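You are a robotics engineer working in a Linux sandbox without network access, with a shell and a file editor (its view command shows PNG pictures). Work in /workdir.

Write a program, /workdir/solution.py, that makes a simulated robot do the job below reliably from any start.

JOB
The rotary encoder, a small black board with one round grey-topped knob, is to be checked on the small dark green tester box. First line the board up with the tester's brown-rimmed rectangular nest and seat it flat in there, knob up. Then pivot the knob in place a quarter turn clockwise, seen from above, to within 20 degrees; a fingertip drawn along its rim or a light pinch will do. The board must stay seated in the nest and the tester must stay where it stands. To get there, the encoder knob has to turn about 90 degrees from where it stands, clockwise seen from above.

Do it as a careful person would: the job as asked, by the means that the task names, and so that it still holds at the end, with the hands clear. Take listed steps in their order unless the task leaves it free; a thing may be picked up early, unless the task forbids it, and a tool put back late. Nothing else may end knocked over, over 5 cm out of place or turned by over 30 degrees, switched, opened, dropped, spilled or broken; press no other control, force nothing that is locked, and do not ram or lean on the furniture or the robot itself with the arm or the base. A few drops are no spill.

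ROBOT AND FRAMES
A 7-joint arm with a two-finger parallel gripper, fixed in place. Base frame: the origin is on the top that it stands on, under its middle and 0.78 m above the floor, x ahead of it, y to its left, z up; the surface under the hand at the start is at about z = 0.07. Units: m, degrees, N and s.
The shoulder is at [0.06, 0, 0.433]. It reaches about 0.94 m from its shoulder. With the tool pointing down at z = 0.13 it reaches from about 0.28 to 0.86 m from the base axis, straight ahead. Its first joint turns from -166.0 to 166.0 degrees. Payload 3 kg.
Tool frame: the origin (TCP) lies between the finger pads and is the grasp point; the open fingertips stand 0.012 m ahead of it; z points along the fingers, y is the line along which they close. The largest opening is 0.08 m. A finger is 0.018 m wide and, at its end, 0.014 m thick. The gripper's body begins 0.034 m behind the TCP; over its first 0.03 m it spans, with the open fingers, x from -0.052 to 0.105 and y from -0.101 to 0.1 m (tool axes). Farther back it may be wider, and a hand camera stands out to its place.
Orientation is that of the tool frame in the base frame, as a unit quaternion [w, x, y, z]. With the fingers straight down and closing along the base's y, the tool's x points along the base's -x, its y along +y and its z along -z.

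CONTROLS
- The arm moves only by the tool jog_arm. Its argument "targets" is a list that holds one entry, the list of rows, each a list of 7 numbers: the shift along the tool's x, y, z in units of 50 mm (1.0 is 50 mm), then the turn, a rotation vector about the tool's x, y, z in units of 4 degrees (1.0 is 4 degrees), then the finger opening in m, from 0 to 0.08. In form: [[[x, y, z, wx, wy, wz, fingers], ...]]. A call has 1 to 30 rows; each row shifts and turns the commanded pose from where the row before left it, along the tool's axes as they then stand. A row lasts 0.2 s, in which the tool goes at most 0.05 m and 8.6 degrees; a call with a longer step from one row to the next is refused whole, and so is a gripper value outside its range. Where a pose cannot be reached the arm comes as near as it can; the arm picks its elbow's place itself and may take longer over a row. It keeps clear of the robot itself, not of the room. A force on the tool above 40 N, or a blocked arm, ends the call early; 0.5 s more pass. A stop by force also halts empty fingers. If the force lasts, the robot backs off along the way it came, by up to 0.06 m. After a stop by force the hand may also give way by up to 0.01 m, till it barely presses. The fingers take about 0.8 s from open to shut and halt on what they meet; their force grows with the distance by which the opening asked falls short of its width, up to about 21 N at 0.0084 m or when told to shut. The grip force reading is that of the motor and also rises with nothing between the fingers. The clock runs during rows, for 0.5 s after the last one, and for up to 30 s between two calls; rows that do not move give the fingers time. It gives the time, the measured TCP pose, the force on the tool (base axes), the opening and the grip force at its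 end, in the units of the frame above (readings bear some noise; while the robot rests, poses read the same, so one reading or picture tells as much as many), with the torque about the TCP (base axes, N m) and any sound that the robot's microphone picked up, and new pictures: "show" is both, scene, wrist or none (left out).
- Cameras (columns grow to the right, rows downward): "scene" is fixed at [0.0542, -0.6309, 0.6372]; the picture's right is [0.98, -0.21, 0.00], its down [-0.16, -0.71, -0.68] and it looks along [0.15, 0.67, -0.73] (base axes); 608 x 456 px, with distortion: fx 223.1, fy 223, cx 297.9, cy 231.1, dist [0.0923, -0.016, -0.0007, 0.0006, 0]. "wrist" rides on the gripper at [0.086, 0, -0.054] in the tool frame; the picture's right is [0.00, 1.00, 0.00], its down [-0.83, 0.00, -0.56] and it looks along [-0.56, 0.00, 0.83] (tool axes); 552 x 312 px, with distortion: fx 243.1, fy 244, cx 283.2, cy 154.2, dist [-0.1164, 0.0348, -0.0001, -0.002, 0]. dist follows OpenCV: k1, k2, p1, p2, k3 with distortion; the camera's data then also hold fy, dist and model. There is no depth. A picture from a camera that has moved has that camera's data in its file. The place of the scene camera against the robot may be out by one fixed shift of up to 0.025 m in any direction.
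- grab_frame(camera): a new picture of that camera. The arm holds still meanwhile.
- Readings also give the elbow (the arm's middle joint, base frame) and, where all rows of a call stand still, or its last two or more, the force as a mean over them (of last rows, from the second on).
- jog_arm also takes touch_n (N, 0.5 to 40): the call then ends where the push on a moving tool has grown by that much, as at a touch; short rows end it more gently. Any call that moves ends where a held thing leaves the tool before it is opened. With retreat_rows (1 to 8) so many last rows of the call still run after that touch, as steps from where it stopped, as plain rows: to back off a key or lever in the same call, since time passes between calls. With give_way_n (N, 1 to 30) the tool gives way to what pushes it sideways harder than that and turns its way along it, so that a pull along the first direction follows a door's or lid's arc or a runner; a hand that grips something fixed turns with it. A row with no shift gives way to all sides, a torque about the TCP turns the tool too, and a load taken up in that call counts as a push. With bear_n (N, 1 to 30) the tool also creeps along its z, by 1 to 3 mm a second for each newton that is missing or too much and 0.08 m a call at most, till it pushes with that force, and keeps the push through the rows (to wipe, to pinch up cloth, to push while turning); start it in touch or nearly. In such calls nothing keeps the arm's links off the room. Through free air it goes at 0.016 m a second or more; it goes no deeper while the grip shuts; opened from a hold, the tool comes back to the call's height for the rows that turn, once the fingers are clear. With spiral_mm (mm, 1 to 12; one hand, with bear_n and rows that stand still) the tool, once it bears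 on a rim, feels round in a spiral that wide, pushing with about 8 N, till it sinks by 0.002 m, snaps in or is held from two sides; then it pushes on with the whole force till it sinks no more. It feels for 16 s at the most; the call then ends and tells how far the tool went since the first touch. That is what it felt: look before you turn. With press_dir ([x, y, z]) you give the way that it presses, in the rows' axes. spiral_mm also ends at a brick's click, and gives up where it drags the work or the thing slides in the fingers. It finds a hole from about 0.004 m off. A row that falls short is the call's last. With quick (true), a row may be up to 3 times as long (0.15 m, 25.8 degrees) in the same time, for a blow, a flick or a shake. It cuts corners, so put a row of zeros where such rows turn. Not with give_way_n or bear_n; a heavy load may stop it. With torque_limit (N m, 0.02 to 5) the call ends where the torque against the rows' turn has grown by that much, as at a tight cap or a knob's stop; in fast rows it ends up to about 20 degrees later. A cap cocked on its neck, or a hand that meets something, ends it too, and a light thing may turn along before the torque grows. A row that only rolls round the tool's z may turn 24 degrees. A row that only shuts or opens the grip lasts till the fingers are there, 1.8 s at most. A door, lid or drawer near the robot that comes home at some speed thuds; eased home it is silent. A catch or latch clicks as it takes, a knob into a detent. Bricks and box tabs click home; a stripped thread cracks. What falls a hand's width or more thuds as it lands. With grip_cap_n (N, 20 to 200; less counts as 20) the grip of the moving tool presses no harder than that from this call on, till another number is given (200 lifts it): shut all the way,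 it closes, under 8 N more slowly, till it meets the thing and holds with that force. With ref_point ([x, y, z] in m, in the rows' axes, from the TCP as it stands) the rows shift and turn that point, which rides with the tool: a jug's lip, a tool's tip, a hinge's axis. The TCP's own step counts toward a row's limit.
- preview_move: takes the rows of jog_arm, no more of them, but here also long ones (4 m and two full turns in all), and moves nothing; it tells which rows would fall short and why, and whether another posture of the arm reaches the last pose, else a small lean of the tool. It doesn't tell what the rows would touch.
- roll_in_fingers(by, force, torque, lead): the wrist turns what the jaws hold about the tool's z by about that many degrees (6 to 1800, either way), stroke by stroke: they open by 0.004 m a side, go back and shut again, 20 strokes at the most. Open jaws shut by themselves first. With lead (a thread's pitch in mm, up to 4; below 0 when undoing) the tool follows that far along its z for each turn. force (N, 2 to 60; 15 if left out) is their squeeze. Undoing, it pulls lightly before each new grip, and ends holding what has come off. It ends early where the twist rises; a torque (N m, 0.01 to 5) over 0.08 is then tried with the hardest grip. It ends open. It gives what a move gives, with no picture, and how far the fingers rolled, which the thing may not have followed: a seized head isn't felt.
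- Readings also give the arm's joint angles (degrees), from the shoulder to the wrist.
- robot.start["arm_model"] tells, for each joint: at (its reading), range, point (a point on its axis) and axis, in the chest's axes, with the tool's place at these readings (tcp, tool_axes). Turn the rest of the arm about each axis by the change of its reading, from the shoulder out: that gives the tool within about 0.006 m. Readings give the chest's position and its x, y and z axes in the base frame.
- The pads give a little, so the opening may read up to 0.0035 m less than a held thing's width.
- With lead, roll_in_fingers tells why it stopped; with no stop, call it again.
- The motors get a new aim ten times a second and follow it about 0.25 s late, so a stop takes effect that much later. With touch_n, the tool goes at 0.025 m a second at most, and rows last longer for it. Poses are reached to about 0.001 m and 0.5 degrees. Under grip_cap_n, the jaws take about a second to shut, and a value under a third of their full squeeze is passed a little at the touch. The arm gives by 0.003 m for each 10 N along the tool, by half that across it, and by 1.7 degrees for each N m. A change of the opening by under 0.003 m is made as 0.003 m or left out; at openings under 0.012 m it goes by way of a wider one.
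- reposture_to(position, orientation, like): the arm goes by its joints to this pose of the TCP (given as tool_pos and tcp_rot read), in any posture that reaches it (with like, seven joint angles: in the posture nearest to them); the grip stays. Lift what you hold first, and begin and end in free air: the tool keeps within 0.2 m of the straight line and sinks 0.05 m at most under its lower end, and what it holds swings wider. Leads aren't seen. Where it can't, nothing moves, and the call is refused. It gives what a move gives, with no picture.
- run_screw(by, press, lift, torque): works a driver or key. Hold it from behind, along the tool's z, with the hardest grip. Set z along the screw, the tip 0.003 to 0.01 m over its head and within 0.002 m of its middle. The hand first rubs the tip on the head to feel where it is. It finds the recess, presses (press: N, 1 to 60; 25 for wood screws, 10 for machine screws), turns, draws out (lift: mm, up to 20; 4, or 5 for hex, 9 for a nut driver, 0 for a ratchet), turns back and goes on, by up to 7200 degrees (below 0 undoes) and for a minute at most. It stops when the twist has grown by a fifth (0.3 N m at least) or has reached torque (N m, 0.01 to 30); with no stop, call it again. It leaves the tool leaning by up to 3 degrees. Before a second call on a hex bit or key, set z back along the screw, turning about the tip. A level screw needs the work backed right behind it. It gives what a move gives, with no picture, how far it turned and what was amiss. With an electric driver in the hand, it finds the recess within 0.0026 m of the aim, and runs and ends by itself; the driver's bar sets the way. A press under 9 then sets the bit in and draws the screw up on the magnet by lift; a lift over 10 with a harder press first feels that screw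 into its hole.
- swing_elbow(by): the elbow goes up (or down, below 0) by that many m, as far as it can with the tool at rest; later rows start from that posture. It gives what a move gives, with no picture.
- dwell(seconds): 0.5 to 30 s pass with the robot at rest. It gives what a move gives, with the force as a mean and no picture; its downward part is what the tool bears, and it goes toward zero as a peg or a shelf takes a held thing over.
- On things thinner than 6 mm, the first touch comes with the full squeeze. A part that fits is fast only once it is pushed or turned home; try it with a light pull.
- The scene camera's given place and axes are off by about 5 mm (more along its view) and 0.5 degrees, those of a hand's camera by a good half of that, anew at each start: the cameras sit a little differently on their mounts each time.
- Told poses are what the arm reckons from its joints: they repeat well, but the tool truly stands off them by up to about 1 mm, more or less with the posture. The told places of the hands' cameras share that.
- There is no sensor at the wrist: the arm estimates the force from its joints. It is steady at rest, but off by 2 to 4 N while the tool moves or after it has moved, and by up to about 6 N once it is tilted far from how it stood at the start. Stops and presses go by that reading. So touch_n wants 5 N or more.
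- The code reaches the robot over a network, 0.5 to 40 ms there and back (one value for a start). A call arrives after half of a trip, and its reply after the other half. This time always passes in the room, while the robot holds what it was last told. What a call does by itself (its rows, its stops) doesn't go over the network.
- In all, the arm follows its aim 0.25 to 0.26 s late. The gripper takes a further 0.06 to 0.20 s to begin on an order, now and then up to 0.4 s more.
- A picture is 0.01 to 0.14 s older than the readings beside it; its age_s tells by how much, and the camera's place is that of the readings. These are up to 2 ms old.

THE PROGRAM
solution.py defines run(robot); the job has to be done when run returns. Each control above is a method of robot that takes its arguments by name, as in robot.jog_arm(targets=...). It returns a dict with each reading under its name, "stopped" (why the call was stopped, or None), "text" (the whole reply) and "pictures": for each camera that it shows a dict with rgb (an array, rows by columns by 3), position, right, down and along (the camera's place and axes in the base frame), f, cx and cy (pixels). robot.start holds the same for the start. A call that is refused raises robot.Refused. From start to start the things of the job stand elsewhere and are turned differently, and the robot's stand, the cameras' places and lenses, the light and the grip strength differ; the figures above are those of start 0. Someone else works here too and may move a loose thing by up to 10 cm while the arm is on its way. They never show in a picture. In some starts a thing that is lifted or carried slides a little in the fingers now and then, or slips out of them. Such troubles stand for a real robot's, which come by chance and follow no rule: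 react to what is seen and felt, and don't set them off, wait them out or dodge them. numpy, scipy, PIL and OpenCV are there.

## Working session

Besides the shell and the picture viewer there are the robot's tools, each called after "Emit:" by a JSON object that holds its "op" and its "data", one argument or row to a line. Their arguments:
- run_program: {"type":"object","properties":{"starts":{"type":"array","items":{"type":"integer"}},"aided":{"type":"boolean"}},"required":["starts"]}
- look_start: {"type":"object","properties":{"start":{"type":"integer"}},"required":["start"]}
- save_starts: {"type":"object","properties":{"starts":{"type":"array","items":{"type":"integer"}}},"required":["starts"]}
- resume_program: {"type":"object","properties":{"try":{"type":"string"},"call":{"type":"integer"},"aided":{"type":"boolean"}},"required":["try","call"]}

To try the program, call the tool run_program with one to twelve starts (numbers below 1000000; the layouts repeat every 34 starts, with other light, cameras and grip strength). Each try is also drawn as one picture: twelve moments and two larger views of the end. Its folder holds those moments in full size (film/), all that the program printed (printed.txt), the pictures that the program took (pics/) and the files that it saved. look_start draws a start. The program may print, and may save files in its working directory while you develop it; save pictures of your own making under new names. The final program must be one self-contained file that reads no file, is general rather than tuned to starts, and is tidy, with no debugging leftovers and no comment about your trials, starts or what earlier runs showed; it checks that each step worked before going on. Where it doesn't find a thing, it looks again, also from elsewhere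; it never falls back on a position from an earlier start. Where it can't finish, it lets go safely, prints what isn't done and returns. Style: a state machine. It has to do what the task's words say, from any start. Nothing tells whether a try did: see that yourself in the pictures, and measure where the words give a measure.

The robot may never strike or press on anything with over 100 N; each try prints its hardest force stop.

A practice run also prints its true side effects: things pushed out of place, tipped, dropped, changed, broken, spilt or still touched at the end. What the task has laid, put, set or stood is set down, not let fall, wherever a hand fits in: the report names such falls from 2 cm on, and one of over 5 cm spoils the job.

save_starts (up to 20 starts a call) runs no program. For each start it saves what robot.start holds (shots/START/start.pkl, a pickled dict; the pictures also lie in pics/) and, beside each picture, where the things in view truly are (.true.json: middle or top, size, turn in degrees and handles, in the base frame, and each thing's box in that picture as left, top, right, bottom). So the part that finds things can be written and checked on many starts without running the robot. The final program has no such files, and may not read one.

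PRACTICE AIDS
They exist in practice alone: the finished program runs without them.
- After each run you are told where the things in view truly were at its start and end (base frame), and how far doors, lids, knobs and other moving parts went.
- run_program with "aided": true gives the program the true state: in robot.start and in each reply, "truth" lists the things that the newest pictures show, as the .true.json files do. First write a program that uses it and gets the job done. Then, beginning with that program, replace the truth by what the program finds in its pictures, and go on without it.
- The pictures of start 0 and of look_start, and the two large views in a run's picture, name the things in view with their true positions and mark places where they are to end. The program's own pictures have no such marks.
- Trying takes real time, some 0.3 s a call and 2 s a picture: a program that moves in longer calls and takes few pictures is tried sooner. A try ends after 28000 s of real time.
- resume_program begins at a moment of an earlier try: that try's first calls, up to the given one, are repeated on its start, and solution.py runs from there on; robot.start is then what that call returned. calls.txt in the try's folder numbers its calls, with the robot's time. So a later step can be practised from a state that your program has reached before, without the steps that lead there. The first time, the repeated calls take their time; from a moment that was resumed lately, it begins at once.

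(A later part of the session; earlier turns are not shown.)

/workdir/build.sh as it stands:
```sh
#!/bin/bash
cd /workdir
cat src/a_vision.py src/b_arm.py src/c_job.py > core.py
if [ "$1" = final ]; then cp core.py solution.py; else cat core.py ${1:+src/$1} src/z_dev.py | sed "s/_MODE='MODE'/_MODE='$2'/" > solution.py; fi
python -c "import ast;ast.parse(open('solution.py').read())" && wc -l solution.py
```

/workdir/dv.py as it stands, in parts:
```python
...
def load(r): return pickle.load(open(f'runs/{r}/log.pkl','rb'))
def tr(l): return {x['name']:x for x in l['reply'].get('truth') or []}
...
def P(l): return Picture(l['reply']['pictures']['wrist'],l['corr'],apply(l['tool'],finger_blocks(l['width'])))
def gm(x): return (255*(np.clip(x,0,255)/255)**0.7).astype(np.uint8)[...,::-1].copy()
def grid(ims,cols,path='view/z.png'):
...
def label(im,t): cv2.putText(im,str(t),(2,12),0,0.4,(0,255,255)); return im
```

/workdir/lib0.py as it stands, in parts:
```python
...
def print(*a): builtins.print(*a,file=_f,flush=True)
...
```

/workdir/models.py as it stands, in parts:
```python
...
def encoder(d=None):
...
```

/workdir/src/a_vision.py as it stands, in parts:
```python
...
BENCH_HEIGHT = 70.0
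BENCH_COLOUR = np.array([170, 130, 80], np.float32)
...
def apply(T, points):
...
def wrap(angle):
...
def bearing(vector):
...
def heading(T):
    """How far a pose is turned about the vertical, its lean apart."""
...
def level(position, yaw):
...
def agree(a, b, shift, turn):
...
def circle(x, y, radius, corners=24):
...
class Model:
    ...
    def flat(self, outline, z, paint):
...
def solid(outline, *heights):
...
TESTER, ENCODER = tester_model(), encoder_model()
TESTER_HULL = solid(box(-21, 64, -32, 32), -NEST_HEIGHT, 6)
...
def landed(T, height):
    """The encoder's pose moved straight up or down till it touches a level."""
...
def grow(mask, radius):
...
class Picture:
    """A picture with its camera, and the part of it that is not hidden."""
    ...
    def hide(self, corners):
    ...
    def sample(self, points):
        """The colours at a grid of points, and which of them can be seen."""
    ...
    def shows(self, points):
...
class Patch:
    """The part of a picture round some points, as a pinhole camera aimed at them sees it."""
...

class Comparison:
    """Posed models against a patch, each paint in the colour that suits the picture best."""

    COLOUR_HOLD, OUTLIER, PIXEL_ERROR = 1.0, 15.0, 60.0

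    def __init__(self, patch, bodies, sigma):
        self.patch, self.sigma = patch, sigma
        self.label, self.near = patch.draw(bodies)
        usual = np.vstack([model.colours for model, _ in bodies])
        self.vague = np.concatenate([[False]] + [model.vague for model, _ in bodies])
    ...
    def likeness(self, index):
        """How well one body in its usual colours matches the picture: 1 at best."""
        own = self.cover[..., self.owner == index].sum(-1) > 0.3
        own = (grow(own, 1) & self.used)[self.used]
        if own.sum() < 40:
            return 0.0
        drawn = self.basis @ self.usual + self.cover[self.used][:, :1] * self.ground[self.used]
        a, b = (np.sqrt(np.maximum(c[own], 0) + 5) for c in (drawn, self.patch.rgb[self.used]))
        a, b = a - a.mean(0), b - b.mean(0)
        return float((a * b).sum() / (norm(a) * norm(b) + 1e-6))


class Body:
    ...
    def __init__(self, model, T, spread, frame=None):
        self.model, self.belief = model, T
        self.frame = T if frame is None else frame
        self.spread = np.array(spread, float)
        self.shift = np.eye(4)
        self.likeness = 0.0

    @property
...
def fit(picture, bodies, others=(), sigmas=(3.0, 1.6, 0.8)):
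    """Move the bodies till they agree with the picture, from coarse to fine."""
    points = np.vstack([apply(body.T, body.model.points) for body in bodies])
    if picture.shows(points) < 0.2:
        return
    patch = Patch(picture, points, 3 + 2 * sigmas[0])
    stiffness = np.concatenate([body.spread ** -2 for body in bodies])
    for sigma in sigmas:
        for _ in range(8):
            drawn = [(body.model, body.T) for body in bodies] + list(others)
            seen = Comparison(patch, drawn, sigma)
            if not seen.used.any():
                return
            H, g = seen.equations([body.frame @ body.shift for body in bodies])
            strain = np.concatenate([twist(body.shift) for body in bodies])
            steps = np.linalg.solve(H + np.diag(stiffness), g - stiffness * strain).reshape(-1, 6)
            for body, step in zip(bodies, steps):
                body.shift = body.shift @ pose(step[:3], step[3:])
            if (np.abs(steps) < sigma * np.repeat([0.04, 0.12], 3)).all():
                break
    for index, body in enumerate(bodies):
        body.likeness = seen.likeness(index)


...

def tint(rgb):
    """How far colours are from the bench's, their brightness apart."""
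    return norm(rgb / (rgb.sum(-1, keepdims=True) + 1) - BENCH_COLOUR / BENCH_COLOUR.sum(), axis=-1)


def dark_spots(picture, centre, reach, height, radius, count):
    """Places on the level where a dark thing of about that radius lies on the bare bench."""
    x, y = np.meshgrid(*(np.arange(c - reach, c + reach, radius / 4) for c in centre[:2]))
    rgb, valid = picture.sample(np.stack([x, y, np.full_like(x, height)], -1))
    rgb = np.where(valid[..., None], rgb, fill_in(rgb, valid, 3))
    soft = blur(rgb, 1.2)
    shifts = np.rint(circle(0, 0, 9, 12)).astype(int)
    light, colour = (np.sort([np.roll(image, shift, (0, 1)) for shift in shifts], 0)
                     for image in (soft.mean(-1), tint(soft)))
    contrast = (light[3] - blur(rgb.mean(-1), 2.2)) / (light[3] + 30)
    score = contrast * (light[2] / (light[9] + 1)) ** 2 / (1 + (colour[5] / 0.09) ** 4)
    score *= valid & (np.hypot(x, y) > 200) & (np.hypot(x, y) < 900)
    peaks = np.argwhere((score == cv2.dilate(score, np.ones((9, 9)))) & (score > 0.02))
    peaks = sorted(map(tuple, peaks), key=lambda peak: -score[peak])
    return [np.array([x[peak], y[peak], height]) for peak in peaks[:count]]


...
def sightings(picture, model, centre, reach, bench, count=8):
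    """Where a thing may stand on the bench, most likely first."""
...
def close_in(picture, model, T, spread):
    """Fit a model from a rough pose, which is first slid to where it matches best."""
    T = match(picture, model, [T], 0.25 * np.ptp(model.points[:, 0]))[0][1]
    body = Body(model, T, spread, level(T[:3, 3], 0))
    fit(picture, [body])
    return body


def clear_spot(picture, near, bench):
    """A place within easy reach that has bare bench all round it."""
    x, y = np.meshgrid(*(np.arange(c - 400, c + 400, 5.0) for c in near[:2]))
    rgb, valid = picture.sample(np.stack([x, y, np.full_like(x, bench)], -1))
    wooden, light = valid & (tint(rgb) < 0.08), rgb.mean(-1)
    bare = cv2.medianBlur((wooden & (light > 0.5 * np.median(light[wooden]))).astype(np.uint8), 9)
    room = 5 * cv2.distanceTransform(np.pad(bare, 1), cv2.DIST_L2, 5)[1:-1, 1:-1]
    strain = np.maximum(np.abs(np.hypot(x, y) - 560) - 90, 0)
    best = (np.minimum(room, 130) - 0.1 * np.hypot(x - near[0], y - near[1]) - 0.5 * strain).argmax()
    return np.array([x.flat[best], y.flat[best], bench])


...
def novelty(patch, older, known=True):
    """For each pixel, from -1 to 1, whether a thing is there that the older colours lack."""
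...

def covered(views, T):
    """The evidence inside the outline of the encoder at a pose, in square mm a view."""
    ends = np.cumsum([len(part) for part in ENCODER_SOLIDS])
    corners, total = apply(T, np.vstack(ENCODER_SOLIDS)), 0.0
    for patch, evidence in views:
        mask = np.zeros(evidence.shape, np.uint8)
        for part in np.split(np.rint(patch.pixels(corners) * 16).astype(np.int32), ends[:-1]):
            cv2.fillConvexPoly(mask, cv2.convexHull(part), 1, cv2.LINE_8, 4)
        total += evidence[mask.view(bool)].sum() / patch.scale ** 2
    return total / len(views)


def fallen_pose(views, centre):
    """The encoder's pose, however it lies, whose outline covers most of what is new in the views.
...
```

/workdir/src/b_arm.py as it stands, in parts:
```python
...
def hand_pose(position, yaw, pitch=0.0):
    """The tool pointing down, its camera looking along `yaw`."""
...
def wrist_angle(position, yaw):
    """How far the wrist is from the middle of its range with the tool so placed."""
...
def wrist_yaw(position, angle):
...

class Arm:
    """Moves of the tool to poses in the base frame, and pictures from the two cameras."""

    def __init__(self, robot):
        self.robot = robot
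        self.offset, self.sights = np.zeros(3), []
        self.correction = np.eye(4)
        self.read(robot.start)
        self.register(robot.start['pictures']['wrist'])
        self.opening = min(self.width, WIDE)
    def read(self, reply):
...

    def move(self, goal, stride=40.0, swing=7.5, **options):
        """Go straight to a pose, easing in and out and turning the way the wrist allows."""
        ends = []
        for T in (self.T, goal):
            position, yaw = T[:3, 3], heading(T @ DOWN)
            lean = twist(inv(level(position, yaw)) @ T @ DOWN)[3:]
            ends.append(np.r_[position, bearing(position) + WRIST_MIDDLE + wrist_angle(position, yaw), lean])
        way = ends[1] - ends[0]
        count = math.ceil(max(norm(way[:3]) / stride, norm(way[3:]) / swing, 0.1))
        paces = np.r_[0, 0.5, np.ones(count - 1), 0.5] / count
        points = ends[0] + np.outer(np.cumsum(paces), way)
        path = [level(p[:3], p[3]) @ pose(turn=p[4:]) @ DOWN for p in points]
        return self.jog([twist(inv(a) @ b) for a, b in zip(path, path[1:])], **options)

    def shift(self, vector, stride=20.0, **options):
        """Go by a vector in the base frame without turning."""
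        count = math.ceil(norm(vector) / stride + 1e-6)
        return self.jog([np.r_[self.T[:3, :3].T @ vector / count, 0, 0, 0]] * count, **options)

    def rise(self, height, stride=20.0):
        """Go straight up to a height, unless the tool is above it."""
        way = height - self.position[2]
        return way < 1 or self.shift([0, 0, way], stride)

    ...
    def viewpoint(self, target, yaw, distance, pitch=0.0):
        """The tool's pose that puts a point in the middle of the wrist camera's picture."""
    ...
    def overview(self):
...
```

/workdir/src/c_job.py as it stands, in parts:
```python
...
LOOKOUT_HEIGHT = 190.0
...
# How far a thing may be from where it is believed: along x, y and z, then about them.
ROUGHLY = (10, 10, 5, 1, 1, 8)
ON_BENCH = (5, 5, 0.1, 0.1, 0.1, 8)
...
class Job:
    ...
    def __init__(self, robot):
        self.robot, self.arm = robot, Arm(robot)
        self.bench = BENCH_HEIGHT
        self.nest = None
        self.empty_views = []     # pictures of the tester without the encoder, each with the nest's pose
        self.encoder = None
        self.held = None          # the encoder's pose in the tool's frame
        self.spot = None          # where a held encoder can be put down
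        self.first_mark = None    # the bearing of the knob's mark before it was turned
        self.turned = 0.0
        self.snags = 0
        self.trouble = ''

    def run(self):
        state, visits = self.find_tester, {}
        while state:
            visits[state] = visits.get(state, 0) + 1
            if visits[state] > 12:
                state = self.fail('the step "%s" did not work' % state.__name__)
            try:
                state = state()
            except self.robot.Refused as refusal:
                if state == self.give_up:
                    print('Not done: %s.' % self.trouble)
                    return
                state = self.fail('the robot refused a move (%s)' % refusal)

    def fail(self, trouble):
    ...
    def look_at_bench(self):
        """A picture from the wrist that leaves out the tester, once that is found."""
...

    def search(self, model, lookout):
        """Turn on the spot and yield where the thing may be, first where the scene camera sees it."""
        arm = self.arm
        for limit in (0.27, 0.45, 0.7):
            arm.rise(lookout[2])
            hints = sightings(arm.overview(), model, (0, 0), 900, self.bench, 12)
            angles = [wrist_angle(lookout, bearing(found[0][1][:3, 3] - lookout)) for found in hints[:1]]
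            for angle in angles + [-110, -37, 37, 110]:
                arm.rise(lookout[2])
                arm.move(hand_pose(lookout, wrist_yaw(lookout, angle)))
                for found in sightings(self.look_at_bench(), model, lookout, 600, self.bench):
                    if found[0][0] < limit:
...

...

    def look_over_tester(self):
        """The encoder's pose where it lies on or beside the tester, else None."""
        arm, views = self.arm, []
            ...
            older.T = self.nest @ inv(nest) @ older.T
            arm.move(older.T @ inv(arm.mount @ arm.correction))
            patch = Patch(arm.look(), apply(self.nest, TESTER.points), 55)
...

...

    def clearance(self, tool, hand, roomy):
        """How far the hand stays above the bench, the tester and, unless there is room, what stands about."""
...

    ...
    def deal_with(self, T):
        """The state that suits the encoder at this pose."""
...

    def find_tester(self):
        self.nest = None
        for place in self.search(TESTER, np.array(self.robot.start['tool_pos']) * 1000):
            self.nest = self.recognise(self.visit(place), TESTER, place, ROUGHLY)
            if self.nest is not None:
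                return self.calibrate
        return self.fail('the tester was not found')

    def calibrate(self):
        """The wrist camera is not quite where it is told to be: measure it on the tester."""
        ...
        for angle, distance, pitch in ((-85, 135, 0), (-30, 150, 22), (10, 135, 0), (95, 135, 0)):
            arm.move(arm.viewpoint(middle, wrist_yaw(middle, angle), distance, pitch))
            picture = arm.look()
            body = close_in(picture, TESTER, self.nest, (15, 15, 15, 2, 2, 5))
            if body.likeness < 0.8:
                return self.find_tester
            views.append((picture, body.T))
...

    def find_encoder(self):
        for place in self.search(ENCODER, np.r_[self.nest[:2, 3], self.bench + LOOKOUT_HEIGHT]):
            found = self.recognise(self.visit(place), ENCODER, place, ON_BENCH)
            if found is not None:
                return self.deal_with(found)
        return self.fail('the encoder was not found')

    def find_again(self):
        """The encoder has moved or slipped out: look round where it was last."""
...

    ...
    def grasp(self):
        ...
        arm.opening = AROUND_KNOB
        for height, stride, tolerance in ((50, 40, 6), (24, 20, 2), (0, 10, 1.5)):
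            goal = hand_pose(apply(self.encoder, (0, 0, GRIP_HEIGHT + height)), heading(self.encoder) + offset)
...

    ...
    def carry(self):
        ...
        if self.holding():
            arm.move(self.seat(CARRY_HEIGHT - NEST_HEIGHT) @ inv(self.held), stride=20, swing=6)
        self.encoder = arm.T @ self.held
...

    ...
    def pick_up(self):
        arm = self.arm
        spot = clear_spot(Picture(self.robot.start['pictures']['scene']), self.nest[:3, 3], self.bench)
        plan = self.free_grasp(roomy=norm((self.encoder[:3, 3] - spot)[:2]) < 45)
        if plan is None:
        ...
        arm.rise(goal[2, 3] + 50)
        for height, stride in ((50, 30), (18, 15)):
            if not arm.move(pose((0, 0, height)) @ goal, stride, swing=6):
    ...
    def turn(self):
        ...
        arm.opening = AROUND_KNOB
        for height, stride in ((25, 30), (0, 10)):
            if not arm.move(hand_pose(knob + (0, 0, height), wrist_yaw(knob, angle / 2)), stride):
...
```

```bash
cd /workdir && cat > d19.py <<'EOF'
import pickle,numpy as np,collections
R=pickle.load(open('cands.pkl','rb'))
f=lambda x:f"{x['r'][1:3]}_{x['r'][9:]}#{x['i']} {x['cam'][0]} m{x['m']:.2f} L{x['like']:.2f} I{x['inner']:.2f} ring{x['ring'][1]:.2f} d{x['dist']:.0f} {x['xy'].astype(int).tolist()}"
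# tester: best true per picture
B=collections.defaultdict(list)
for x in R:
    if x['true']: B[x['name'],x['r'],x['i']].append(x)
best=[max(v,key=lambda x:x['inner']) for v in B.values()]
print('weak true T wrist');[print(' ',f(x)) for x in sorted([x for x in best if x['name']=='T' and x['cam']=='wrist'],key=lambda x:x['inner'])[:8]]
print('weak true T scene',np.percentile([x['inner'] for x in best if x['name']=='T' and x['cam']=='scene'],[0,10,25,50]).round(2))
print('weak true E wrist');[print(' ',f(x)) for x in sorted([x for x in best if x['name']=='E' and x['cam']=='wrist'],key=lambda x:x['inner'])[:8]]
print('strong false E wrist');[print(' ',f(x)) for x in sorted([x for x in R if x['name']=='E' and x['cam']=='wrist' and not x['true']],key=lambda x:-x['inner'])[:22]]
print('true E ring low');[print(' ',f(x)) for x in sorted([x for x in best if x['name']=='E' and x['cam']=='wrist'],key=lambda x:x['ring'][1])[:6]]
EOF
python d19.py
```

```text
weak true T wrist
  10_30#41 w m0.35 L0.59 I-0.16 ring0.83 d394 [330, -565]
  13_30#19 w m0.33 L0.57 I-0.10 ring0.84 d385 [327, -557]
  09_15#19 w m0.48 L0.50 I-0.09 ring0.99 d311 [281, -506]
  10_29#19 w m0.30 L0.34 I-0.08 ring0.86 d284 [317, -525]
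  11_3#19 w m0.22 L0.58 I-0.05 ring0.74 d395 [626, -6]
  13_27#19 w m0.18 L0.45 I-0.04 ring0.81 d320 [364, -482]
  09_17#19 w m0.24 L0.24 I-0.04 ring0.91 d243 [346, -479]
  12_30#53 w m0.27 L0.26 I-0.04 ring0.93 d258 [342, -546]
weak true T scene [0.13 0.28 0.57 0.8 ]
weak true E wrist
  12_30#17 w m0.39 L0.54 I0.48 ring0.99 d353 [104, -468]
  13_14#21 w m0.46 L0.60 I0.56 ring0.92 d272 [251, -592]
  09_20#17 w m0.31 L0.82 I0.70 ring1.00 d282 [198, -455]
  10_35#17 w m0.27 L0.87 I0.77 ring0.95 d284 [232, -492]
  09_16#17 w m0.28 L0.89 I0.78 ring0.99 d295 [301, -526]
  12_30#94 w m0.44 L0.85 I0.78 ring0.99 d250 [239, -495]
  10_38#17 w m0.29 L0.86 I0.80 ring0.94 d320 [289, -628]
  09_15#17 w m0.26 L0.86 I0.80 ring0.92 d317 [156, -500]
strong false E wrist
  13_30#75 w m0.50 L0.86 I0.90 ring0.56 d611 [801, -353]
  10_31#17 w m0.53 L0.89 I0.88 ring0.20 d605 [690, -226]
  10_31#19 w m0.59 L0.89 I0.88 ring0.76 d433 [429, -333]
  12_31#17 w m0.44 L0.88 I0.87 ring0.19 d608 [694, -223]
  12_31#19 w m0.59 L0.86 I0.86 ring0.76 d434 [417, -337]
  10_35#19 w m0.55 L0.86 I0.85 ring0.82 d441 [539, -482]
  13_30#106 w m0.56 L0.81 I0.83 ring0.63 d414 [796, -348]
  13_30#104 w m0.58 L0.85 I0.81 ring0.49 d412 [608, -220]
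  10_33#17 w m0.52 L0.87 I0.79 ring0.52 d439 [293, -182]
  12_27#78 w m0.43 L0.80 I0.79 ring0.25 d534 [557, -118]
  12_30#101 w m0.57 L0.64 I0.79 ring0.25 d579 [453, -77]
  13_14#27 w m0.39 L0.76 I0.78 ring0.69 d436 [334, -287]
  13_3#19 w m0.52 L0.81 I0.77 ring0.74 d394 [390, 82]
  09_18#19 w m0.58 L0.71 I0.77 ring0.95 d587 [507, -649]
  11_2#19 w m0.50 L0.80 I0.77 ring0.59 d412 [263, -368]
  13_5#84 w m0.33 L0.79 I0.76 ring0.29 d451 [836, -252]
  13_9#19 w m0.41 L0.82 I0.76 ring0.66 d432 [185, -278]
  13_5#18 w m0.34 L0.77 I0.76 ring0.28 d447 [836, -251]
  09_16#19 w m0.54 L0.79 I0.75 ring0.76 d344 [253, -303]
  13_5#20 w m0.35 L0.77 I0.75 ring0.28 d447 [837, -251]
  13_5#22 w m0.34 L0.77 I0.75 ring0.24 d447 [838, -251]
  13_5#86 w m0.34 L0.77 I0.74 ring0.29 d451 [835, -251]
true E ring low
  10_37#17 w m0.20 L0.84 I0.84 ring0.48 d433 [402, -169]
  13_3#17 w m0.18 L0.88 I0.87 ring0.55 d429 [406, -170]
  11_3#17 w m0.19 L0.86 I0.85 ring0.57 d427 [410, -169]
  13_27#19 w m0.37 L0.87 I0.85 ring0.65 d204 [132, -521]
  09_21#17 w m0.39 L0.90 I0.87 ring0.66 d383 [252, -708]
  09_21#19 w m0.36 L0.89 I0.88 ring0.66 d203 [252, -709]
```

```bash
cd /workdir && cat >> d19.py <<'EOF'
print('----')
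F=[x for x in R if x['name']=='E' and x['cam']=='wrist' and not x['true'] and x['ring'][1]>0.42 and x['like']>0.7 and x['m']<0.52]
[print(' ',f(x)) for x in sorted(F,key=lambda x:x['m'])[:24]]
print('T first',[round(x['inner'],2) for x in sorted([x for x in best if x['name']=='T' and x['cam']=='wrist' and x['i']<4],key=lambda x:x['inner'])[:8]])
print('true E m',sorted(round(x['m'],2) for x in best if x['name']=='E' and x['cam']=='wrist')[-12:])
EOF
python d19.py | sed -n '/----/,$p'
```

```text
----
  13_14#89 w m0.31 L0.73 I0.54 ring0.53 d472 [229, -280]
  13_14#25 w m0.31 L0.72 I0.56 ring0.53 d473 [229, -279]
  13_5#84 w m0.31 L0.72 I0.68 ring0.63 d424 [805, -299]
  13_14#86 w m0.31 L0.73 I0.53 ring0.53 d474 [229, -278]
  13_14#77 w m0.31 L0.70 I0.57 ring0.55 d475 [227, -276]
  11_2#17 w m0.32 L0.72 I0.53 ring0.45 d468 [192, -325]
  13_14#89 w m0.32 L0.72 I0.55 ring0.53 d474 [233, -284]
  13_14#77 w m0.32 L0.73 I0.54 ring0.53 d470 [231, -281]
  10_31#17 w m0.32 L0.71 I0.52 ring0.60 d447 [257, -325]
  10_31#17 w m0.33 L0.73 I0.54 ring0.60 d447 [255, -322]
  12_31#17 w m0.34 L0.73 I0.50 ring0.60 d448 [255, -320]
  13_14#86 w m0.34 L0.71 I0.53 ring0.49 d470 [233, -287]
  11_2#17 w m0.34 L0.73 I0.52 ring0.45 d468 [194, -325]
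  13_14#25 w m0.34 L0.70 I0.52 ring0.54 d470 [232, -283]
  13_5#18 w m0.35 L0.74 I0.69 ring0.55 d419 [805, -297]
  13_5#29 w m0.35 L0.75 I0.68 ring0.47 d416 [804, -297]
  11_1#17 w m0.38 L0.71 I0.59 ring0.49 d461 [197, -266]
  09_23#17 w m0.38 L0.79 I0.69 ring0.65 d453 [301, -395]
  09_19#17 w m0.38 L0.73 I0.72 ring0.79 d441 [308, -314]
  13_14#27 w m0.39 L0.76 I0.78 ring0.69 d436 [334, -287]
  10_33#17 w m0.39 L0.79 I0.74 ring0.62 d454 [315, -156]
  10_33#17 w m0.40 L0.71 I0.58 ring0.51 d455 [193, -198]
  09_16#17 w m0.40 L0.74 I0.63 ring0.60 d458 [373, -249]
  09_19#17 w m0.41 L0.71 I0.64 ring0.83 d443 [313, -304]
T first [-0.01, 0.14, 0.17, 0.2, 0.24, 0.24, 0.25, 0.26]
true E m [0.37, 0.37, 0.37, 0.38, np.float32(0.39), 0.39, 0.41, 0.43, 0.44, 0.44, 0.46, 0.58]
```

```bash
cd /workdir && cat >> d19.py <<'EOF'
print('=====')
for x in sorted([x for x in best if x['name']=='T' and x['cam']=='wrist' and x['i']<4],key=lambda x:x['inner'])[:40:3]: print(f(x))
EOF
python d19.py | sed -n '/=====/,$p'; sed -n 1,5p runs/010_start30/dbg.txt | cut -c1-150;  grep -n "match(" src/*.py
```

```text
=====
13_14#3 w m0.13 L0.44 I-0.01 ring0.97 d499 [380, -552]
13_30#3 w m0.11 L0.38 I0.20 ring0.95 d488 [357, -527]
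09_15#3 w m0.14 L0.50 I0.25 ring0.97 d494 [323, -509]
12_29#3 w m0.10 L0.49 I0.29 ring0.97 d478 [327, -515]
11_0#3 w m0.12 L0.46 I0.33 ring0.96 d464 [348, -459]
10_31#3 w m0.07 L0.81 I0.53 ring0.94 d621 [413, -595]
12_31#3 w m0.07 L0.85 I0.58 ring0.96 d620 [413, -595]
10_32#3 w m0.14 L0.83 I0.70 ring0.93 d611 [345, -603]
09_25#3 w m0.12 L0.86 I0.77 ring1.00 d554 [328, -541]
11_1#3 w m0.08 L0.93 I0.83 ring0.99 d581 [341, -517]
10_37#3 w m0.13 L0.89 I0.84 ring0.99 d468 [633, 21]
09_19#3 w m0.11 L0.91 I0.86 ring0.99 d536 [333, -599]
10_27#3 w m0.10 L0.95 I0.93 ring1.00 d447 [367, -476]
STATE find_tester
  #1 pic scene true enc [0.084, -0.465, 0.077] 78.0 0 knob [0.087, -0.466, 0.093] 0.0 nest [0.357, -0.541, 0.09] -45.0
    sight [(0.08, 351, -555), (0.3, 637, -523), (0.36, 499, -304), (0.4, 793, -353)]
  #2 jog_arm t 4.5 p [ 392.3 -296.2  400. ] F [0.1, -1.3, -0.5] w 0.0801 0.1 j7 70.6 el 0.75  
  #3 pic wrist true enc [0.084, -0.465, 0.077] 78.0 0 knob [0.087, -0.466, 0.093] 0.0 nest [0.357, -0.541, 0.09] -45.0
src/a_vision.py:520:def match(picture, model, poses, play):
src/a_vision.py:551:        found.append(match(picture, model, poses, 0.4 * radius + 6))
src/a_vision.py:557:    T = match(picture, model, [T], 0.25 * np.ptp(model.points[:, 0]))[0][1]
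```

```bash
cd /workdir && cat > d20.py <<'EOF'
from dv import *
ims=[]
for r,i in (('013_start14',3),('013_start30',3),('011_start0',3),('010_start31',3),('010_start27',3)):
    L=load(r); l=L[i]; p=P(l); t=tr(l)['encoder nest']; c=np.array(t['top'])*1000
    F=sightings(p,TESTER,c,150,70,1)[0]
    print(r,[(round(m,2),round(heading(T))) for m,T in F[:8]])
    for m,T in F[:2]:
        b=close_in(p,TESTER,T,ROUGHLY); print('   ',T[:3,3],round(heading(T)),'->',b.T[:3,3],round(heading(b.T)),round(b.likeness,2),'true',c,t['yaw'])
    pa=Patch(p,apply(level(c,t['yaw']),TESTER.points),12)
    ims.append(label(cv2.resize(gm(pa.rgb),None,fx=4,fy=4,interpolation=cv2.INTER_CUBIC),r))
grid(ims,5)
EOF
python d20.py
```

```text
013_start14 [(0.12, -45), (0.17, -30), (0.17, 135), (0.18, -60), (0.19, 120), (0.2, -135), (0.2, -150), (0.2, 30)]
    [ 382.08 -553.52   90.  ] -45 -> [ 382.58 -542.33   86.07] -47 0.2 true [ 386. -559.   90.] -45.0
    [ 378.76 -554.97   90.  ] -30 -> [ 381.79 -541.76   86.38] -46 0.19 true [ 386. -559.   90.] -45.0
013_start30 [(0.1, -45), (0.17, -30), (0.17, 135), (0.19, -60), (0.21, 120), (0.23, 150), (0.23, 105), (0.24, -15)]
    [ 357.83 -527.05   90.  ] -45 -> [ 359.25 -514.58   96.08] -45 0.21 true [ 357. -541.   90.] -45.0
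    [ 354.34 -531.72   90.  ] -30 -> [ 359.24 -514.96   95.8 ] -44 0.2 true [ 357. -541.   90.] -45.0
011_start0 [(0.11, -45), (0.18, 135), (0.19, -30), (0.2, -60), (0.23, 120), (0.24, -150), (0.25, 30), (0.25, -135)]
    [ 349.27 -457.14   90.  ] -45 -> [ 352.95 -446.67   97.34] -45 0.29 true [ 349. -462.   90.] -45.0
    [ 380.82 -488.91   90.  ] 135 -> [ 383.38 -475.87   99.86] 135 0.23 true [ 349. -462.   90.] -45.0
010_start31 [(0.06, -45), (0.1, 135), (0.11, -60), (0.13, -30), (0.15, 150), (0.15, 120), (0.19, -75), (0.2, 105)]
    [ 412.42 -595.54   90.  ] -45 -> [ 410.52 -594.95   90.51] -44 0.83 true [ 418. -602.   90.] -45.0
    [ 439.6  -625.55   90.  ] 135 -> [ 433.17 -622.61   93.16] 138 0.6 true [ 418. -602.   90.] -45.0
010_start27 [(0.1, -45), (0.18, 135), (0.18, -30), (0.18, -60), (0.22, 120), (0.23, -150), (0.23, 30), (0.24, -15)]
    [ 368.29 -476.46   90.  ] -45 -> [ 367.84 -478.47   87.82] -45 0.95 true [ 369. -481.   90.] -45.0
    [ 399.85 -508.32   90.  ] 135 -> [ 398.24 -497.66   99.65] 134 0.37 true [ 369. -481.   90.] -45.0
```

View /workdir/view/z.png

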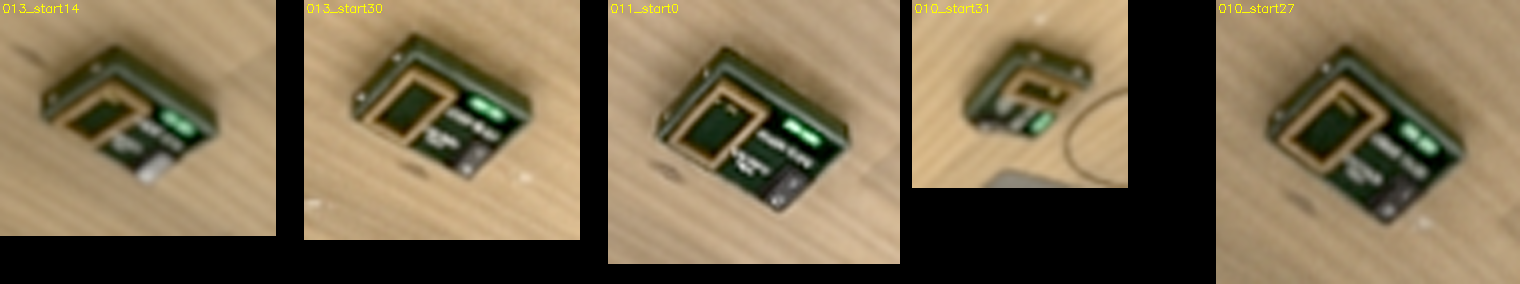

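```bash
cd /workdir && python - <<'EOF'
def sub(path,old,new):
    s=open(path).read(); assert s.count(old)==1,(path,old,s.count(old)); open(path,'w').write(s.replace(old,new))
A='src/a_vision.py'; B='src/b_arm.py'; C='src/c_job.py'
sub(A,'''        """How well one body in its usual colours matches the picture: 1 at best."""
        own = self.cover[..., self.owner == index].sum(-1) > 0.3
        own = (grow(own, 1) & self.used)[self.used]
        if own.sum() < 40:
            return 0.0
        drawn = self.basis @ self.usual + self.cover[self.used][:, :1] * self.ground[self.used]
        a, b = (np.sqrt(np.maximum(c[own], 0) + 5) for c in (drawn, self.patch.rgb[self.used]))
        a, b = a - a.mean(0), b - b.mean(0)
        return float((a * b).sum() / (norm(a) * norm(b) + 1e-6))
''','''        """How well one body in its usual colours matches the picture, with its outline and inside it: 1 at best."""
        share = self.cover[..., self.owner == index].sum(-1)
        drawn = self.basis @ self.usual + self.cover[self.used][:, :1] * self.ground[self.used]
        return [correlation(drawn[own[self.used]], self.patch.rgb[own & self.used])
                for own in (grow(share > 0.3, 1), share > 0.9)]
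''')
sub(A,'''class Comparison:
''','''def correlation(a, b):
    if len(a) < 20:
        return 0.0
    a, b = (np.sqrt(np.maximum(colours, 0) + 5) for colours in (a, b))
    a, b = a - a.mean(0), b - b.mean(0)
    return float((a * b).sum() / (norm(a) * norm(b) + 1e-6))


class Comparison:
''')
sub(A,"        self.likeness = 0.0\n","        self.likeness = self.detail = 0.0\n")
sub(A,"        body.likeness = seen.likeness(index)","        body.likeness, body.detail = seen.likeness(index)")
sub(A,'''def tint(rgb):
    """How far colours are from the bench's, their brightness apart."""
    return norm(rgb / (rgb.sum(-1, keepdims=True) + 1) - BENCH_COLOUR / BENCH_COLOUR.sum(), axis=-1)
''','''def tint(rgb, wood=BENCH_COLOUR):
    """How far colours are from the bench's, their brightness apart."""
    return norm(rgb / (rgb.sum(-1, keepdims=True) + 1) - wood / wood.sum(), axis=-1)


def level_grid(centre, reach, step, height):
    x, y = np.meshgrid(*(np.arange(c - reach, c + reach, step) for c in centre[:2]))
    return np.stack([x, y, np.full_like(x, height)], -1)


def wood_colour(picture, place):
    """The colour in which a camera shows the bench round a place."""
    rgb, valid = picture.sample(level_grid(place, 200, 5.0, BENCH_HEIGHT))
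    wooden = rgb[valid & (tint(rgb) < 0.08)]
    return np.median(wooden, 0) if len(wooden) else BENCH_COLOUR
''')
sub(A,'''    x, y = np.meshgrid(*(np.arange(c - reach, c + reach, radius / 4) for c in centre[:2]))
    rgb, valid = picture.sample(np.stack([x, y, np.full_like(x, height)], -1))
''','''    places = level_grid(centre, reach, radius / 4, height)
    rgb, valid = picture.sample(places)
''')
sub(A,'''    score *= valid & (np.hypot(x, y) > 200) & (np.hypot(x, y) < 900)
''','''    score *= valid & (np.abs(norm(places[..., :2], axis=-1) - 550) < 350)
''')
sub(A,"    return [np.array([x[peak], y[peak], height]) for peak in peaks[:count]]","    return [places[peak] for peak in peaks[:count]]")
sub(A,'''    fit(picture, [body])
    return body
''','''    coarse = np.clip(1.6 * picture.focal[0] / norm(T[:3, 3] - picture.T[:3, 3]), 0.8, 3)
    fit(picture, [body], sigmas=np.geomspace(coarse, 0.8, 3))
    return body


def on_bare_bench(picture, model, T, wood):
    """Whether a thing is in view at this pose, with the bench's wood round most of it."""
    points = apply(T, model.points)
    middle, radius = (points.min(0) + points.max(0)) / 2, norm(np.ptp(model.points[:, :2], axis=0)) / 2
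    rings = [solid(circle(*middle[:2], radius + gap, 48), T[2, 3] - model.stand) for gap in (15, 30, 45)]
    rgb, valid = picture.sample(np.array(rings))
    return picture.shows(points) > 0.6 and (tint(rgb[valid], wood) < 0.055).sum() > 0.5 * valid.sum()


def recognise(picture, model, centre, reach, bench, wood):
    """The poses at which a picture clearly shows a thing standing on the bench, most likely first."""
    for found in sightings(picture, model, centre, reach, bench):
        guesses = []
        for misfit, T in found:
            if misfit < min(found[0][0] + 0.2, 0.55) and not any(agree(T, other, 30, 40) for other in guesses):
                guesses.append(T)
        if guesses and on_bare_bench(picture, model, guesses[0], wood):
            bodies = [close_in(picture, model, T, (6, 6, 0.1 + model.stand / 5, 0.5, 0.5, 8)) for T in guesses[:4]]
            best = max(bodies, key=lambda body: body.likeness)
            if best.likeness > 0.8 and best.detail > 0.72:
                yield best.T
''')
sub(A,'''    x, y = np.meshgrid(*(np.arange(c - 400, c + 400, 5.0) for c in near[:2]))
    rgb, valid = picture.sample(np.stack([x, y, np.full_like(x, bench)], -1))
''','''    places = level_grid(near, 400, 5.0, bench)
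    rgb, valid = picture.sample(places)
''')
sub(A,'''    strain = np.maximum(np.abs(np.hypot(x, y) - 560) - 90, 0)
    best = (np.minimum(room, 130) - 0.1 * np.hypot(x - near[0], y - near[1]) - 0.5 * strain).argmax()
    return np.array([x.flat[best], y.flat[best], bench])
''','''    strain = np.maximum(np.abs(norm(places[..., :2], axis=-1) - 560) - 90, 0)
    merit = np.minimum(room, 130) - 0.1 * norm((places - near)[..., :2], axis=-1) - 0.5 * strain
    return places.reshape(-1, 3)[merit.argmax()]
''')
sub(A,'''def covered(views, T):''','''def islands(patch):
    """For each pixel, from -1 to 1, whether it shows a thing that has bare bench all round it."""
    evidence = novelty(patch, np.full_like(patch.rgb, np.median(patch.rgb[tint(patch.rgb) < 0.15], 0)))
    _, labels = cv2.connectedComponents(np.pad(evidence > 0, 1, constant_values=True).astype(np.uint8))
    return evidence * (labels != labels[0, 0])[1:-1, 1:-1]


def covered(views, T):''')
EOF
cat > d21.py <<'EOF'
from dv import *
part=int(sys.argv[1]); rs=[r for r in sorted(os.listdir('runs')) if r>='009'][part::2]
for r in rs:
    L=load(r); st=L[0]['reply']; wood=wood_colour(Picture(st['pictures']['wrist']),np.array(st['tool_pos'])*1000)
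    cur={}; n=0; out=[]
    for i,l in enumerate(L):
        cur.update(tr(l))
        if l['call']!='grab_frame' or l['state'] not in('find_tester','find_encoder','find_again') or l['kw']['camera']=='scene': continue
        n+=1
        if n>30: break
        p=P(l); name='T' if l['state']=='find_tester' else 'E'; model=TESTER if name=='T' else ENCODER
        t=cur.get('encoder nest' if name=='T' else 'rotary encoder'); tc=np.array(t.get('top',t.get('centre')))*1000
        if name=='E' and not r.endswith('3_start5'): p.hide(apply(l['nest'],TESTER_HULL))
        found=list(recognise(p,model,l['tool'][:2,3],600,l['bench'],wood)); ok=False
        for T in found:
            d=norm(p.T[:3,3]-T[:3,3])
            if norm(T[:2,3]-tc[:2])<25 and abs(wrap(heading(T)-t['yaw']))<25 and t.get('tilt',0)<5: ok=True
            else: out.append(f'FALSE{name}#{i}{T[:2,3].round().astype(int).tolist()}d{d:.0f}'+('near' if norm(T[:2,3]-tc[:2])<25 else ''))
        vis=p.shows(tc+np.array([[0,0,0],[10,0,0],[-10,0,0],[0,10,0],[0,-10,0]]))
        if not ok and vis>0.9 and t.get('tilt',0)<5 and 60<tc[2]<(95 if name=='T' else 80): out.append(f'miss{name}#{i}d{norm(p.T[:3,3]-tc):.0f}')
    print(r,n,*out,flush=True)
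EOF
./build.sh >/dev/null; export OMP_NUM_THREADS=1 OPENBLAS_NUM_THREADS=1; (python d21.py 0 > o0 2>&1 & python d21.py 1 > o1 2>&1; wait); sort o0 o1 | awk 'NF>2' | cut -c1-260
```

```text
009_start16 4 FALSEE#19[260, -309]d343
009_start17 5 missT#3d697
009_start19 5 FALSEE#17[307, -312]d438
009_start20 4 missT#3d625 missE#17d276
009_start21 5 FALSEE#26[208, -313]d489
009_start25 5 FALSEE#17[304, -254]d443
009_start26 4 missT#3d597
010_start31 4 missT#3d613
010_start33 4 FALSEE#17[292, -178]d440
010_start36 8 missE#19d196
010_start38 4 missT#3d663
011_start2 4 missT#3d516 FALSEE#19[264, -369]d416
011_start3 4 missT#3d739
012_start29 5 FALSEE#17[288, -232]d442
012_start31 5 missT#3d613
012_start32 6 missE#17d248
013_start14 31 FALSEE#120[364, -256]d459
013_start3 31 missT#3d739 FALSEE#19[395, 78]d393 FALSEE#102[585, 401]d453
013_start30 31 FALSEE#75[797, -357]d612
013_start9 6 missT#3d727 FALSEE#19[186, -285]d430
```

```bash
cd /workdir && cat > d22.py <<'EOF'
from dv import *
ims=[]
for r,i,name in (('009_start20',17,'E'),('012_start32',17,'E'),('010_start36',19,'E'),('009_start17',3,'T'),('009_start20',3,'T'),('009_start26',3,'T'),('010_start31',3,'T'),('010_start38',3,'T'),('011_start2',3,'T'),('011_start3',3,'T'),('013_start9',3,'T')):
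    L=load(r); l=L[i]; p=P(l); st=L[0]['reply']; wood=wood_colour(Picture(st['pictures']['wrist']),np.array(st['tool_pos'])*1000)
    model=TESTER if name=='T' else ENCODER
    t=tr(l)['encoder nest' if name=='T' else 'rotary encoder']; c=np.array(t.get('top',t.get('centre')))*1000
    if name=='E': p.hide(apply(l['nest'],TESTER_HULL))
    F=sightings(p,model,c,150,l['bench'],2)[0]; gs=[]
    for m,T in F:
        if not any(agree(T,o,30,40) for o in gs): gs.append(T)
    bs=[close_in(p,model,T,(6,6,0.1+model.stand/5,0.5,0.5,8)) for T in gs[:4]]; b=max(bs,key=lambda b:b.likeness)
    print(r,name,'m',round(F[0][0],2),'bare',on_bare_bench(p,model,gs[0],wood),'shows',p.shows(apply(gs[0],model.points)).round(2),'L',round(b.likeness,2),'I',round(b.detail,2),'err',(b.T[:2,3]-c[:2]).round(),round(wrap(heading(b.T)-t['yaw'])))
    pa=Patch(p,apply(level([*c[:2],70+model.stand],t['yaw']),model.points),15)
    ims.append(label(cv2.resize(gm(pa.rgb*(0.5+0.5*pa.valid[...,None])),(200,200),interpolation=cv2.INTER_CUBIC),r))
grid(ims,6)
R=pickle.load(open('cands.pkl','rb'))
F=[x for x in R if x['name']=='T' and x['cam']=='wrist' and not x['true'] and x['ring'][1]>0.45]
print('false T by m',[(round(float(x['m']),2),round(x['like'],2),round(x['inner'],2)) for x in sorted(F,key=lambda x:x['m'])[:8]])
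print('false T by L',[(round(float(x['m']),2),round(x['like'],2),round(x['inner'],2)) for x in sorted(F,key=lambda x:-x['like'])[:8]])
EOF
python d22.py
```

```text
009_start20 E m 0.28 bare True shows 1.0 L 0.81 I 0.7 err [-3.  1.] 0
012_start32 E m 0.57 bare True shows 1.0 L 0.28 I -0.04 err [14.  3.] 62
010_start36 E m 0.32 bare True shows 1.0 L 0.91 I 0.89 err [-1.  1.] 1
009_start17 T m 0.06 bare True shows 1.0 L 0.89 I 0.59 err [-5.  1.] -1
009_start20 T m 0.1 bare True shows 1.0 L 0.85 I 0.65 err [-5. -0.] 0
009_start26 T m 0.06 bare True shows 1.0 L 0.9 I 0.72 err [-5. -1.] 0
010_start31 T m 0.06 bare True shows 1.0 L 0.86 I 0.63 err [-5.  7.] 1
010_start38 T m 0.1 bare True shows 1.0 L 0.87 I 0.65 err [-0.  2.] -1
011_start2 T m 0.14 bare True shows 1.0 L 0.82 I 0.7 err [-1.  4.] 0
011_start3 T m 0.07 bare True shows 1.0 L 0.88 I 0.46 err [ -5. -11.] 0
013_start9 T m 0.06 bare True shows 1.0 L 0.87 I 0.55 err [ 5. -1.] -1
false T by m [(0.21, 0.74, 0.21), (0.21, 0.56, 0.01), (0.21, 0.55, 0.0), (0.21, 0.73, 0.2), (0.22, 0.54, 0.04), (0.22, 0.57, 0.14), (0.22, 0.62, 0.15), (0.22, 0.73, 0.19)]
false T by L [(0.56, 0.9, -0.03), (0.55, 0.89, -0.18), (0.33, 0.85, 0.01), (0.34, 0.85, 0.12), (0.33, 0.85, 0.13), (0.51, 0.84, 0.08), (0.41, 0.83, -0.04), (0.57, 0.83, -0.21)]
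```

View /workdir/view/z.png

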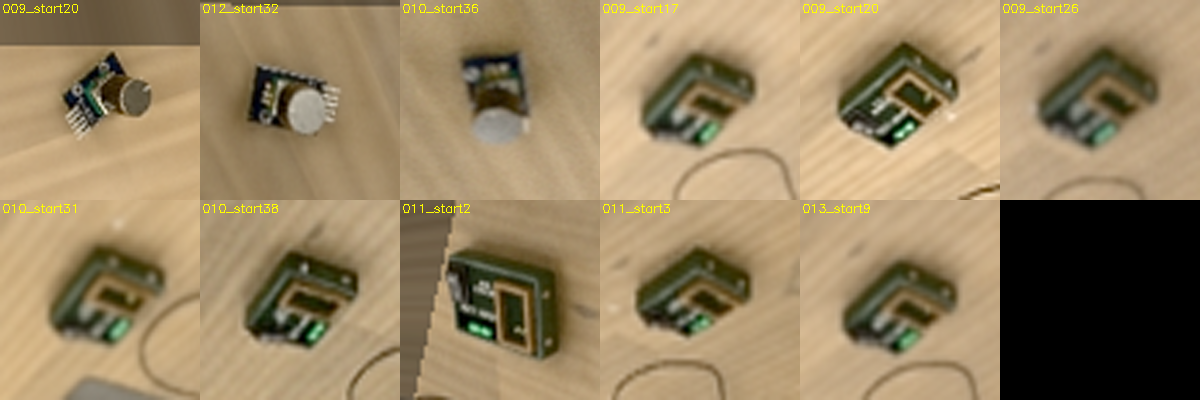

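```bash
cd /workdir && python - <<'EOF'
def sub(path,old,new,n=1):
    s=open(path).read(); assert s.count(old)==n,(path,old,s.count(old)); open(path,'w').write(s.replace(old,new))
A='src/a_vision.py'; B='src/b_arm.py'; C='src/c_job.py'
s=open(A).read(); i=s.index('def recognise('); j=s.index('def clear_spot')
open(A,'w').write(s[:i]+s[j:])
s=open(C).read()
i=s.index('    def search(self'); j=s.index('    def look_over_tester')
s=s[:i]+'''    def recognise(self, picture, model, centre, reach, detail=0.72):
        """The poses at which a picture clearly shows a thing standing on the bench, most likely first."""
        spread = ROUGHLY if model is TESTER else ON_BENCH
        for found in sightings(picture, model, centre, reach, self.bench):
            guesses = []
            for misfit, T in found:
                if misfit < min(found[0][0] + 0.2, 0.6) and not any(agree(T, other, 30, 40) for other in guesses):
                    guesses.append(T)
            if guesses and on_bare_bench(picture, model, guesses[0], self.wood):
                best = max((close_in(picture, model, T, spread) for T in guesses[:4]), key=lambda body: body.likeness)
                if best.likeness > 0.78 and best.detail > detail and norm(best.T[:2, 3] - centre[:2]) < reach:
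                    yield best.T

    def search(self, model, first, reach, detail):
        """Look all round from one place and then from another; go close only to what looks like the thing."""
        arm = self.arm
        for lookout in (first, self.clear_spot(first) + (0, 0, LOOKOUT_HEIGHT)):
            arm.rise(lookout[2])
            hints = sightings(arm.overview(), model, lookout, reach, self.bench, 12)
            angles = [wrist_angle(lookout, bearing(found[0][1][:3, 3] - lookout)) for found in hints[:1]]
            for angle in angles + [-110, -37, 37, 110]:
                arm.rise(lookout[2])
                arm.go(hand_pose(lookout, wrist_yaw(lookout, angle)))
                for guess in self.recognise(self.look_at_bench(), model, lookout, reach, detail):
                    for T in self.recognise(self.visit(guess[:3, 3]), model, guess[:3, 3], 150):
                        return T
        return None

    def visit(self, place, angle=None):
        """Go and take a close picture of a place on the bench."""
        arm, place = self.arm, np.r_[place[:2], self.bench + 15]
        angle = 0.5 * wrist_angle(place, arm.yaw) if angle is None else angle
        goal = arm.viewpoint(place, wrist_yaw(place, angle), 190)
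        arm.rise(goal[2, 3])
        arm.go(goal)
        return self.look_at_bench()

    def look_on_bench(self):
        """The encoder's pose where it stands or lies on the bench near its last place, else None."""
        place = self.encoder[:3, 3]
        for angle in (None, -math.copysign(70, wrist_angle(place, self.arm.yaw))):
            picture = self.visit(place, angle)
            found = next(self.recognise(picture, ENCODER, place, 150), None)
            if found is None and self.held is not None:
                spots = dark_spots(picture, place, 100, self.bench + 12, 13, 1)
                found = self.look_round(spots[0]) if spots else None
            if found is not None:
                return found
        return None

    def look_round(self, spot):
        """The encoder's pose where it is the thing that lies at a spot on the bench, else None."""
        arm, views = self.arm, []
        side = math.copysign(1, wrist_angle(spot, arm.yaw))
        for angle in (90, 30, -30, -90):
            arm.go(arm.viewpoint(spot, wrist_yaw(spot, side * angle), 140))
            patch = Patch(self.look_at_bench(), spot + solid(circle(0, 0, 20), -12, 12), 20)
            views.append((patch, islands(patch)))
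        T, evidence, total = fallen_pose(views, spot)
        return landed(T, self.bench) if evidence > max(200, 0.5 * total) else None

'''+s[j:]
i=s.index('    def find_tester'); j=s.index('    def calibrate')
s=s[:i]+'''    def find_tester(self):
        self.nest = None
        self.nest = self.search(TESTER, self.home, reach=700, detail=0.4)
        return self.fail('the tester was not found') if self.nest is None else self.calibrate

'''+s[j:]
i=s.index('    def find_encoder'); j=s.index('    def find_again')
s=s[:i]+'''    def find_encoder(self):
        found = self.search(ENCODER, np.r_[self.nest[:2, 3], self.bench + LOOKOUT_HEIGHT], reach=360, detail=0.65)
        return self.fail('the encoder was not found') if found is None else self.deal_with(found)

'''+s[j:]
open(C,'w').write(s)
sub(C,'''        self.bench = BENCH_HEIGHT
''','''        self.home = self.arm.position
        self.wood = wood_colour(Picture(robot.start['pictures']['wrist']), self.home)
        self.bench = BENCH_HEIGHT
''')
sub(C,"            arm.move(older.T @","            arm.go(older.T @")
sub(C,"            arm.move(arm.viewpoint(middle","            arm.go(arm.viewpoint(middle",2)
sub(C,"            if body.likeness < 0.8:\n","            if body.likeness < 0.8 or body.detail < 0.6:\n")
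sub(C,"        spot = clear_spot(Picture(self.robot.start['pictures']['scene']), self.nest[:3, 3], self.bench)\n","        spot = self.clear_spot(self.nest[:3, 3])\n")
sub(C,'''    def clearance(self''','''    def clear_spot(self, near):
        return bare_place(Picture(self.robot.start['pictures']['scene']), near, self.bench)

    def clearance(self''')
sub(A,"def clear_spot(picture","def bare_place(picture")
sub(C,'''            except self.robot.Refused as refusal:
                if state == self.give_up:
                    print('Not done: %s.' % self.trouble)
                    return
                state = self.fail('the robot refused a move (%s)' % refusal)
''','''            except (Blocked, self.robot.Refused) as reason:
                if state == self.give_up:
                    print('Not done: %s.' % self.trouble)
                    return
                state = self.fail('a move could not be made (%s)' % reason)
''')
sub(C,"ROUGHLY = (10, 10, 5, 1, 1, 8)","ROUGHLY = (6, 6, 4, 0.5, 0.5, 8)")
sub(C,"((50, 40, 6), (24, 20, 2), (0, 10, 1.5))","((50, 15, 6), (24, 10, 2), (0, 8, 1.5))")
sub(C,"((50, 30), (18, 15))","((50, 15), (18, 10))")
sub(C,"((25, 30), (0, 10))","((25, 15), (0, 8))")
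sub(C,", stride=20, swing=6)",", swing=6)",2)
sub(B,"def move(self, goal, stride=40.0,","def move(self, goal, stride=15.0,")
sub(B,'''    def shift(self''','''    def go(self, goal):
        """Move through what should be free air; where something is in the way, go back."""
        begin = self.T
        if not self.move(goal):
            self.move(begin)
            raise Blocked('something is in the way of the arm')

    def shift(self''')
sub(B,"def shift(self, vector, stride=20.0,","def shift(self, vector, stride=15.0,")
sub(B,"def rise(self, height, stride=20.0)","def rise(self, height, stride=15.0)")
sub(B,'''class Arm:
''','''class Blocked(Exception):
    """The arm has met something on its way."""


class Arm:
''')
EOF
./build.sh y_drop.py bench
```

```text
1394 solution.py
```

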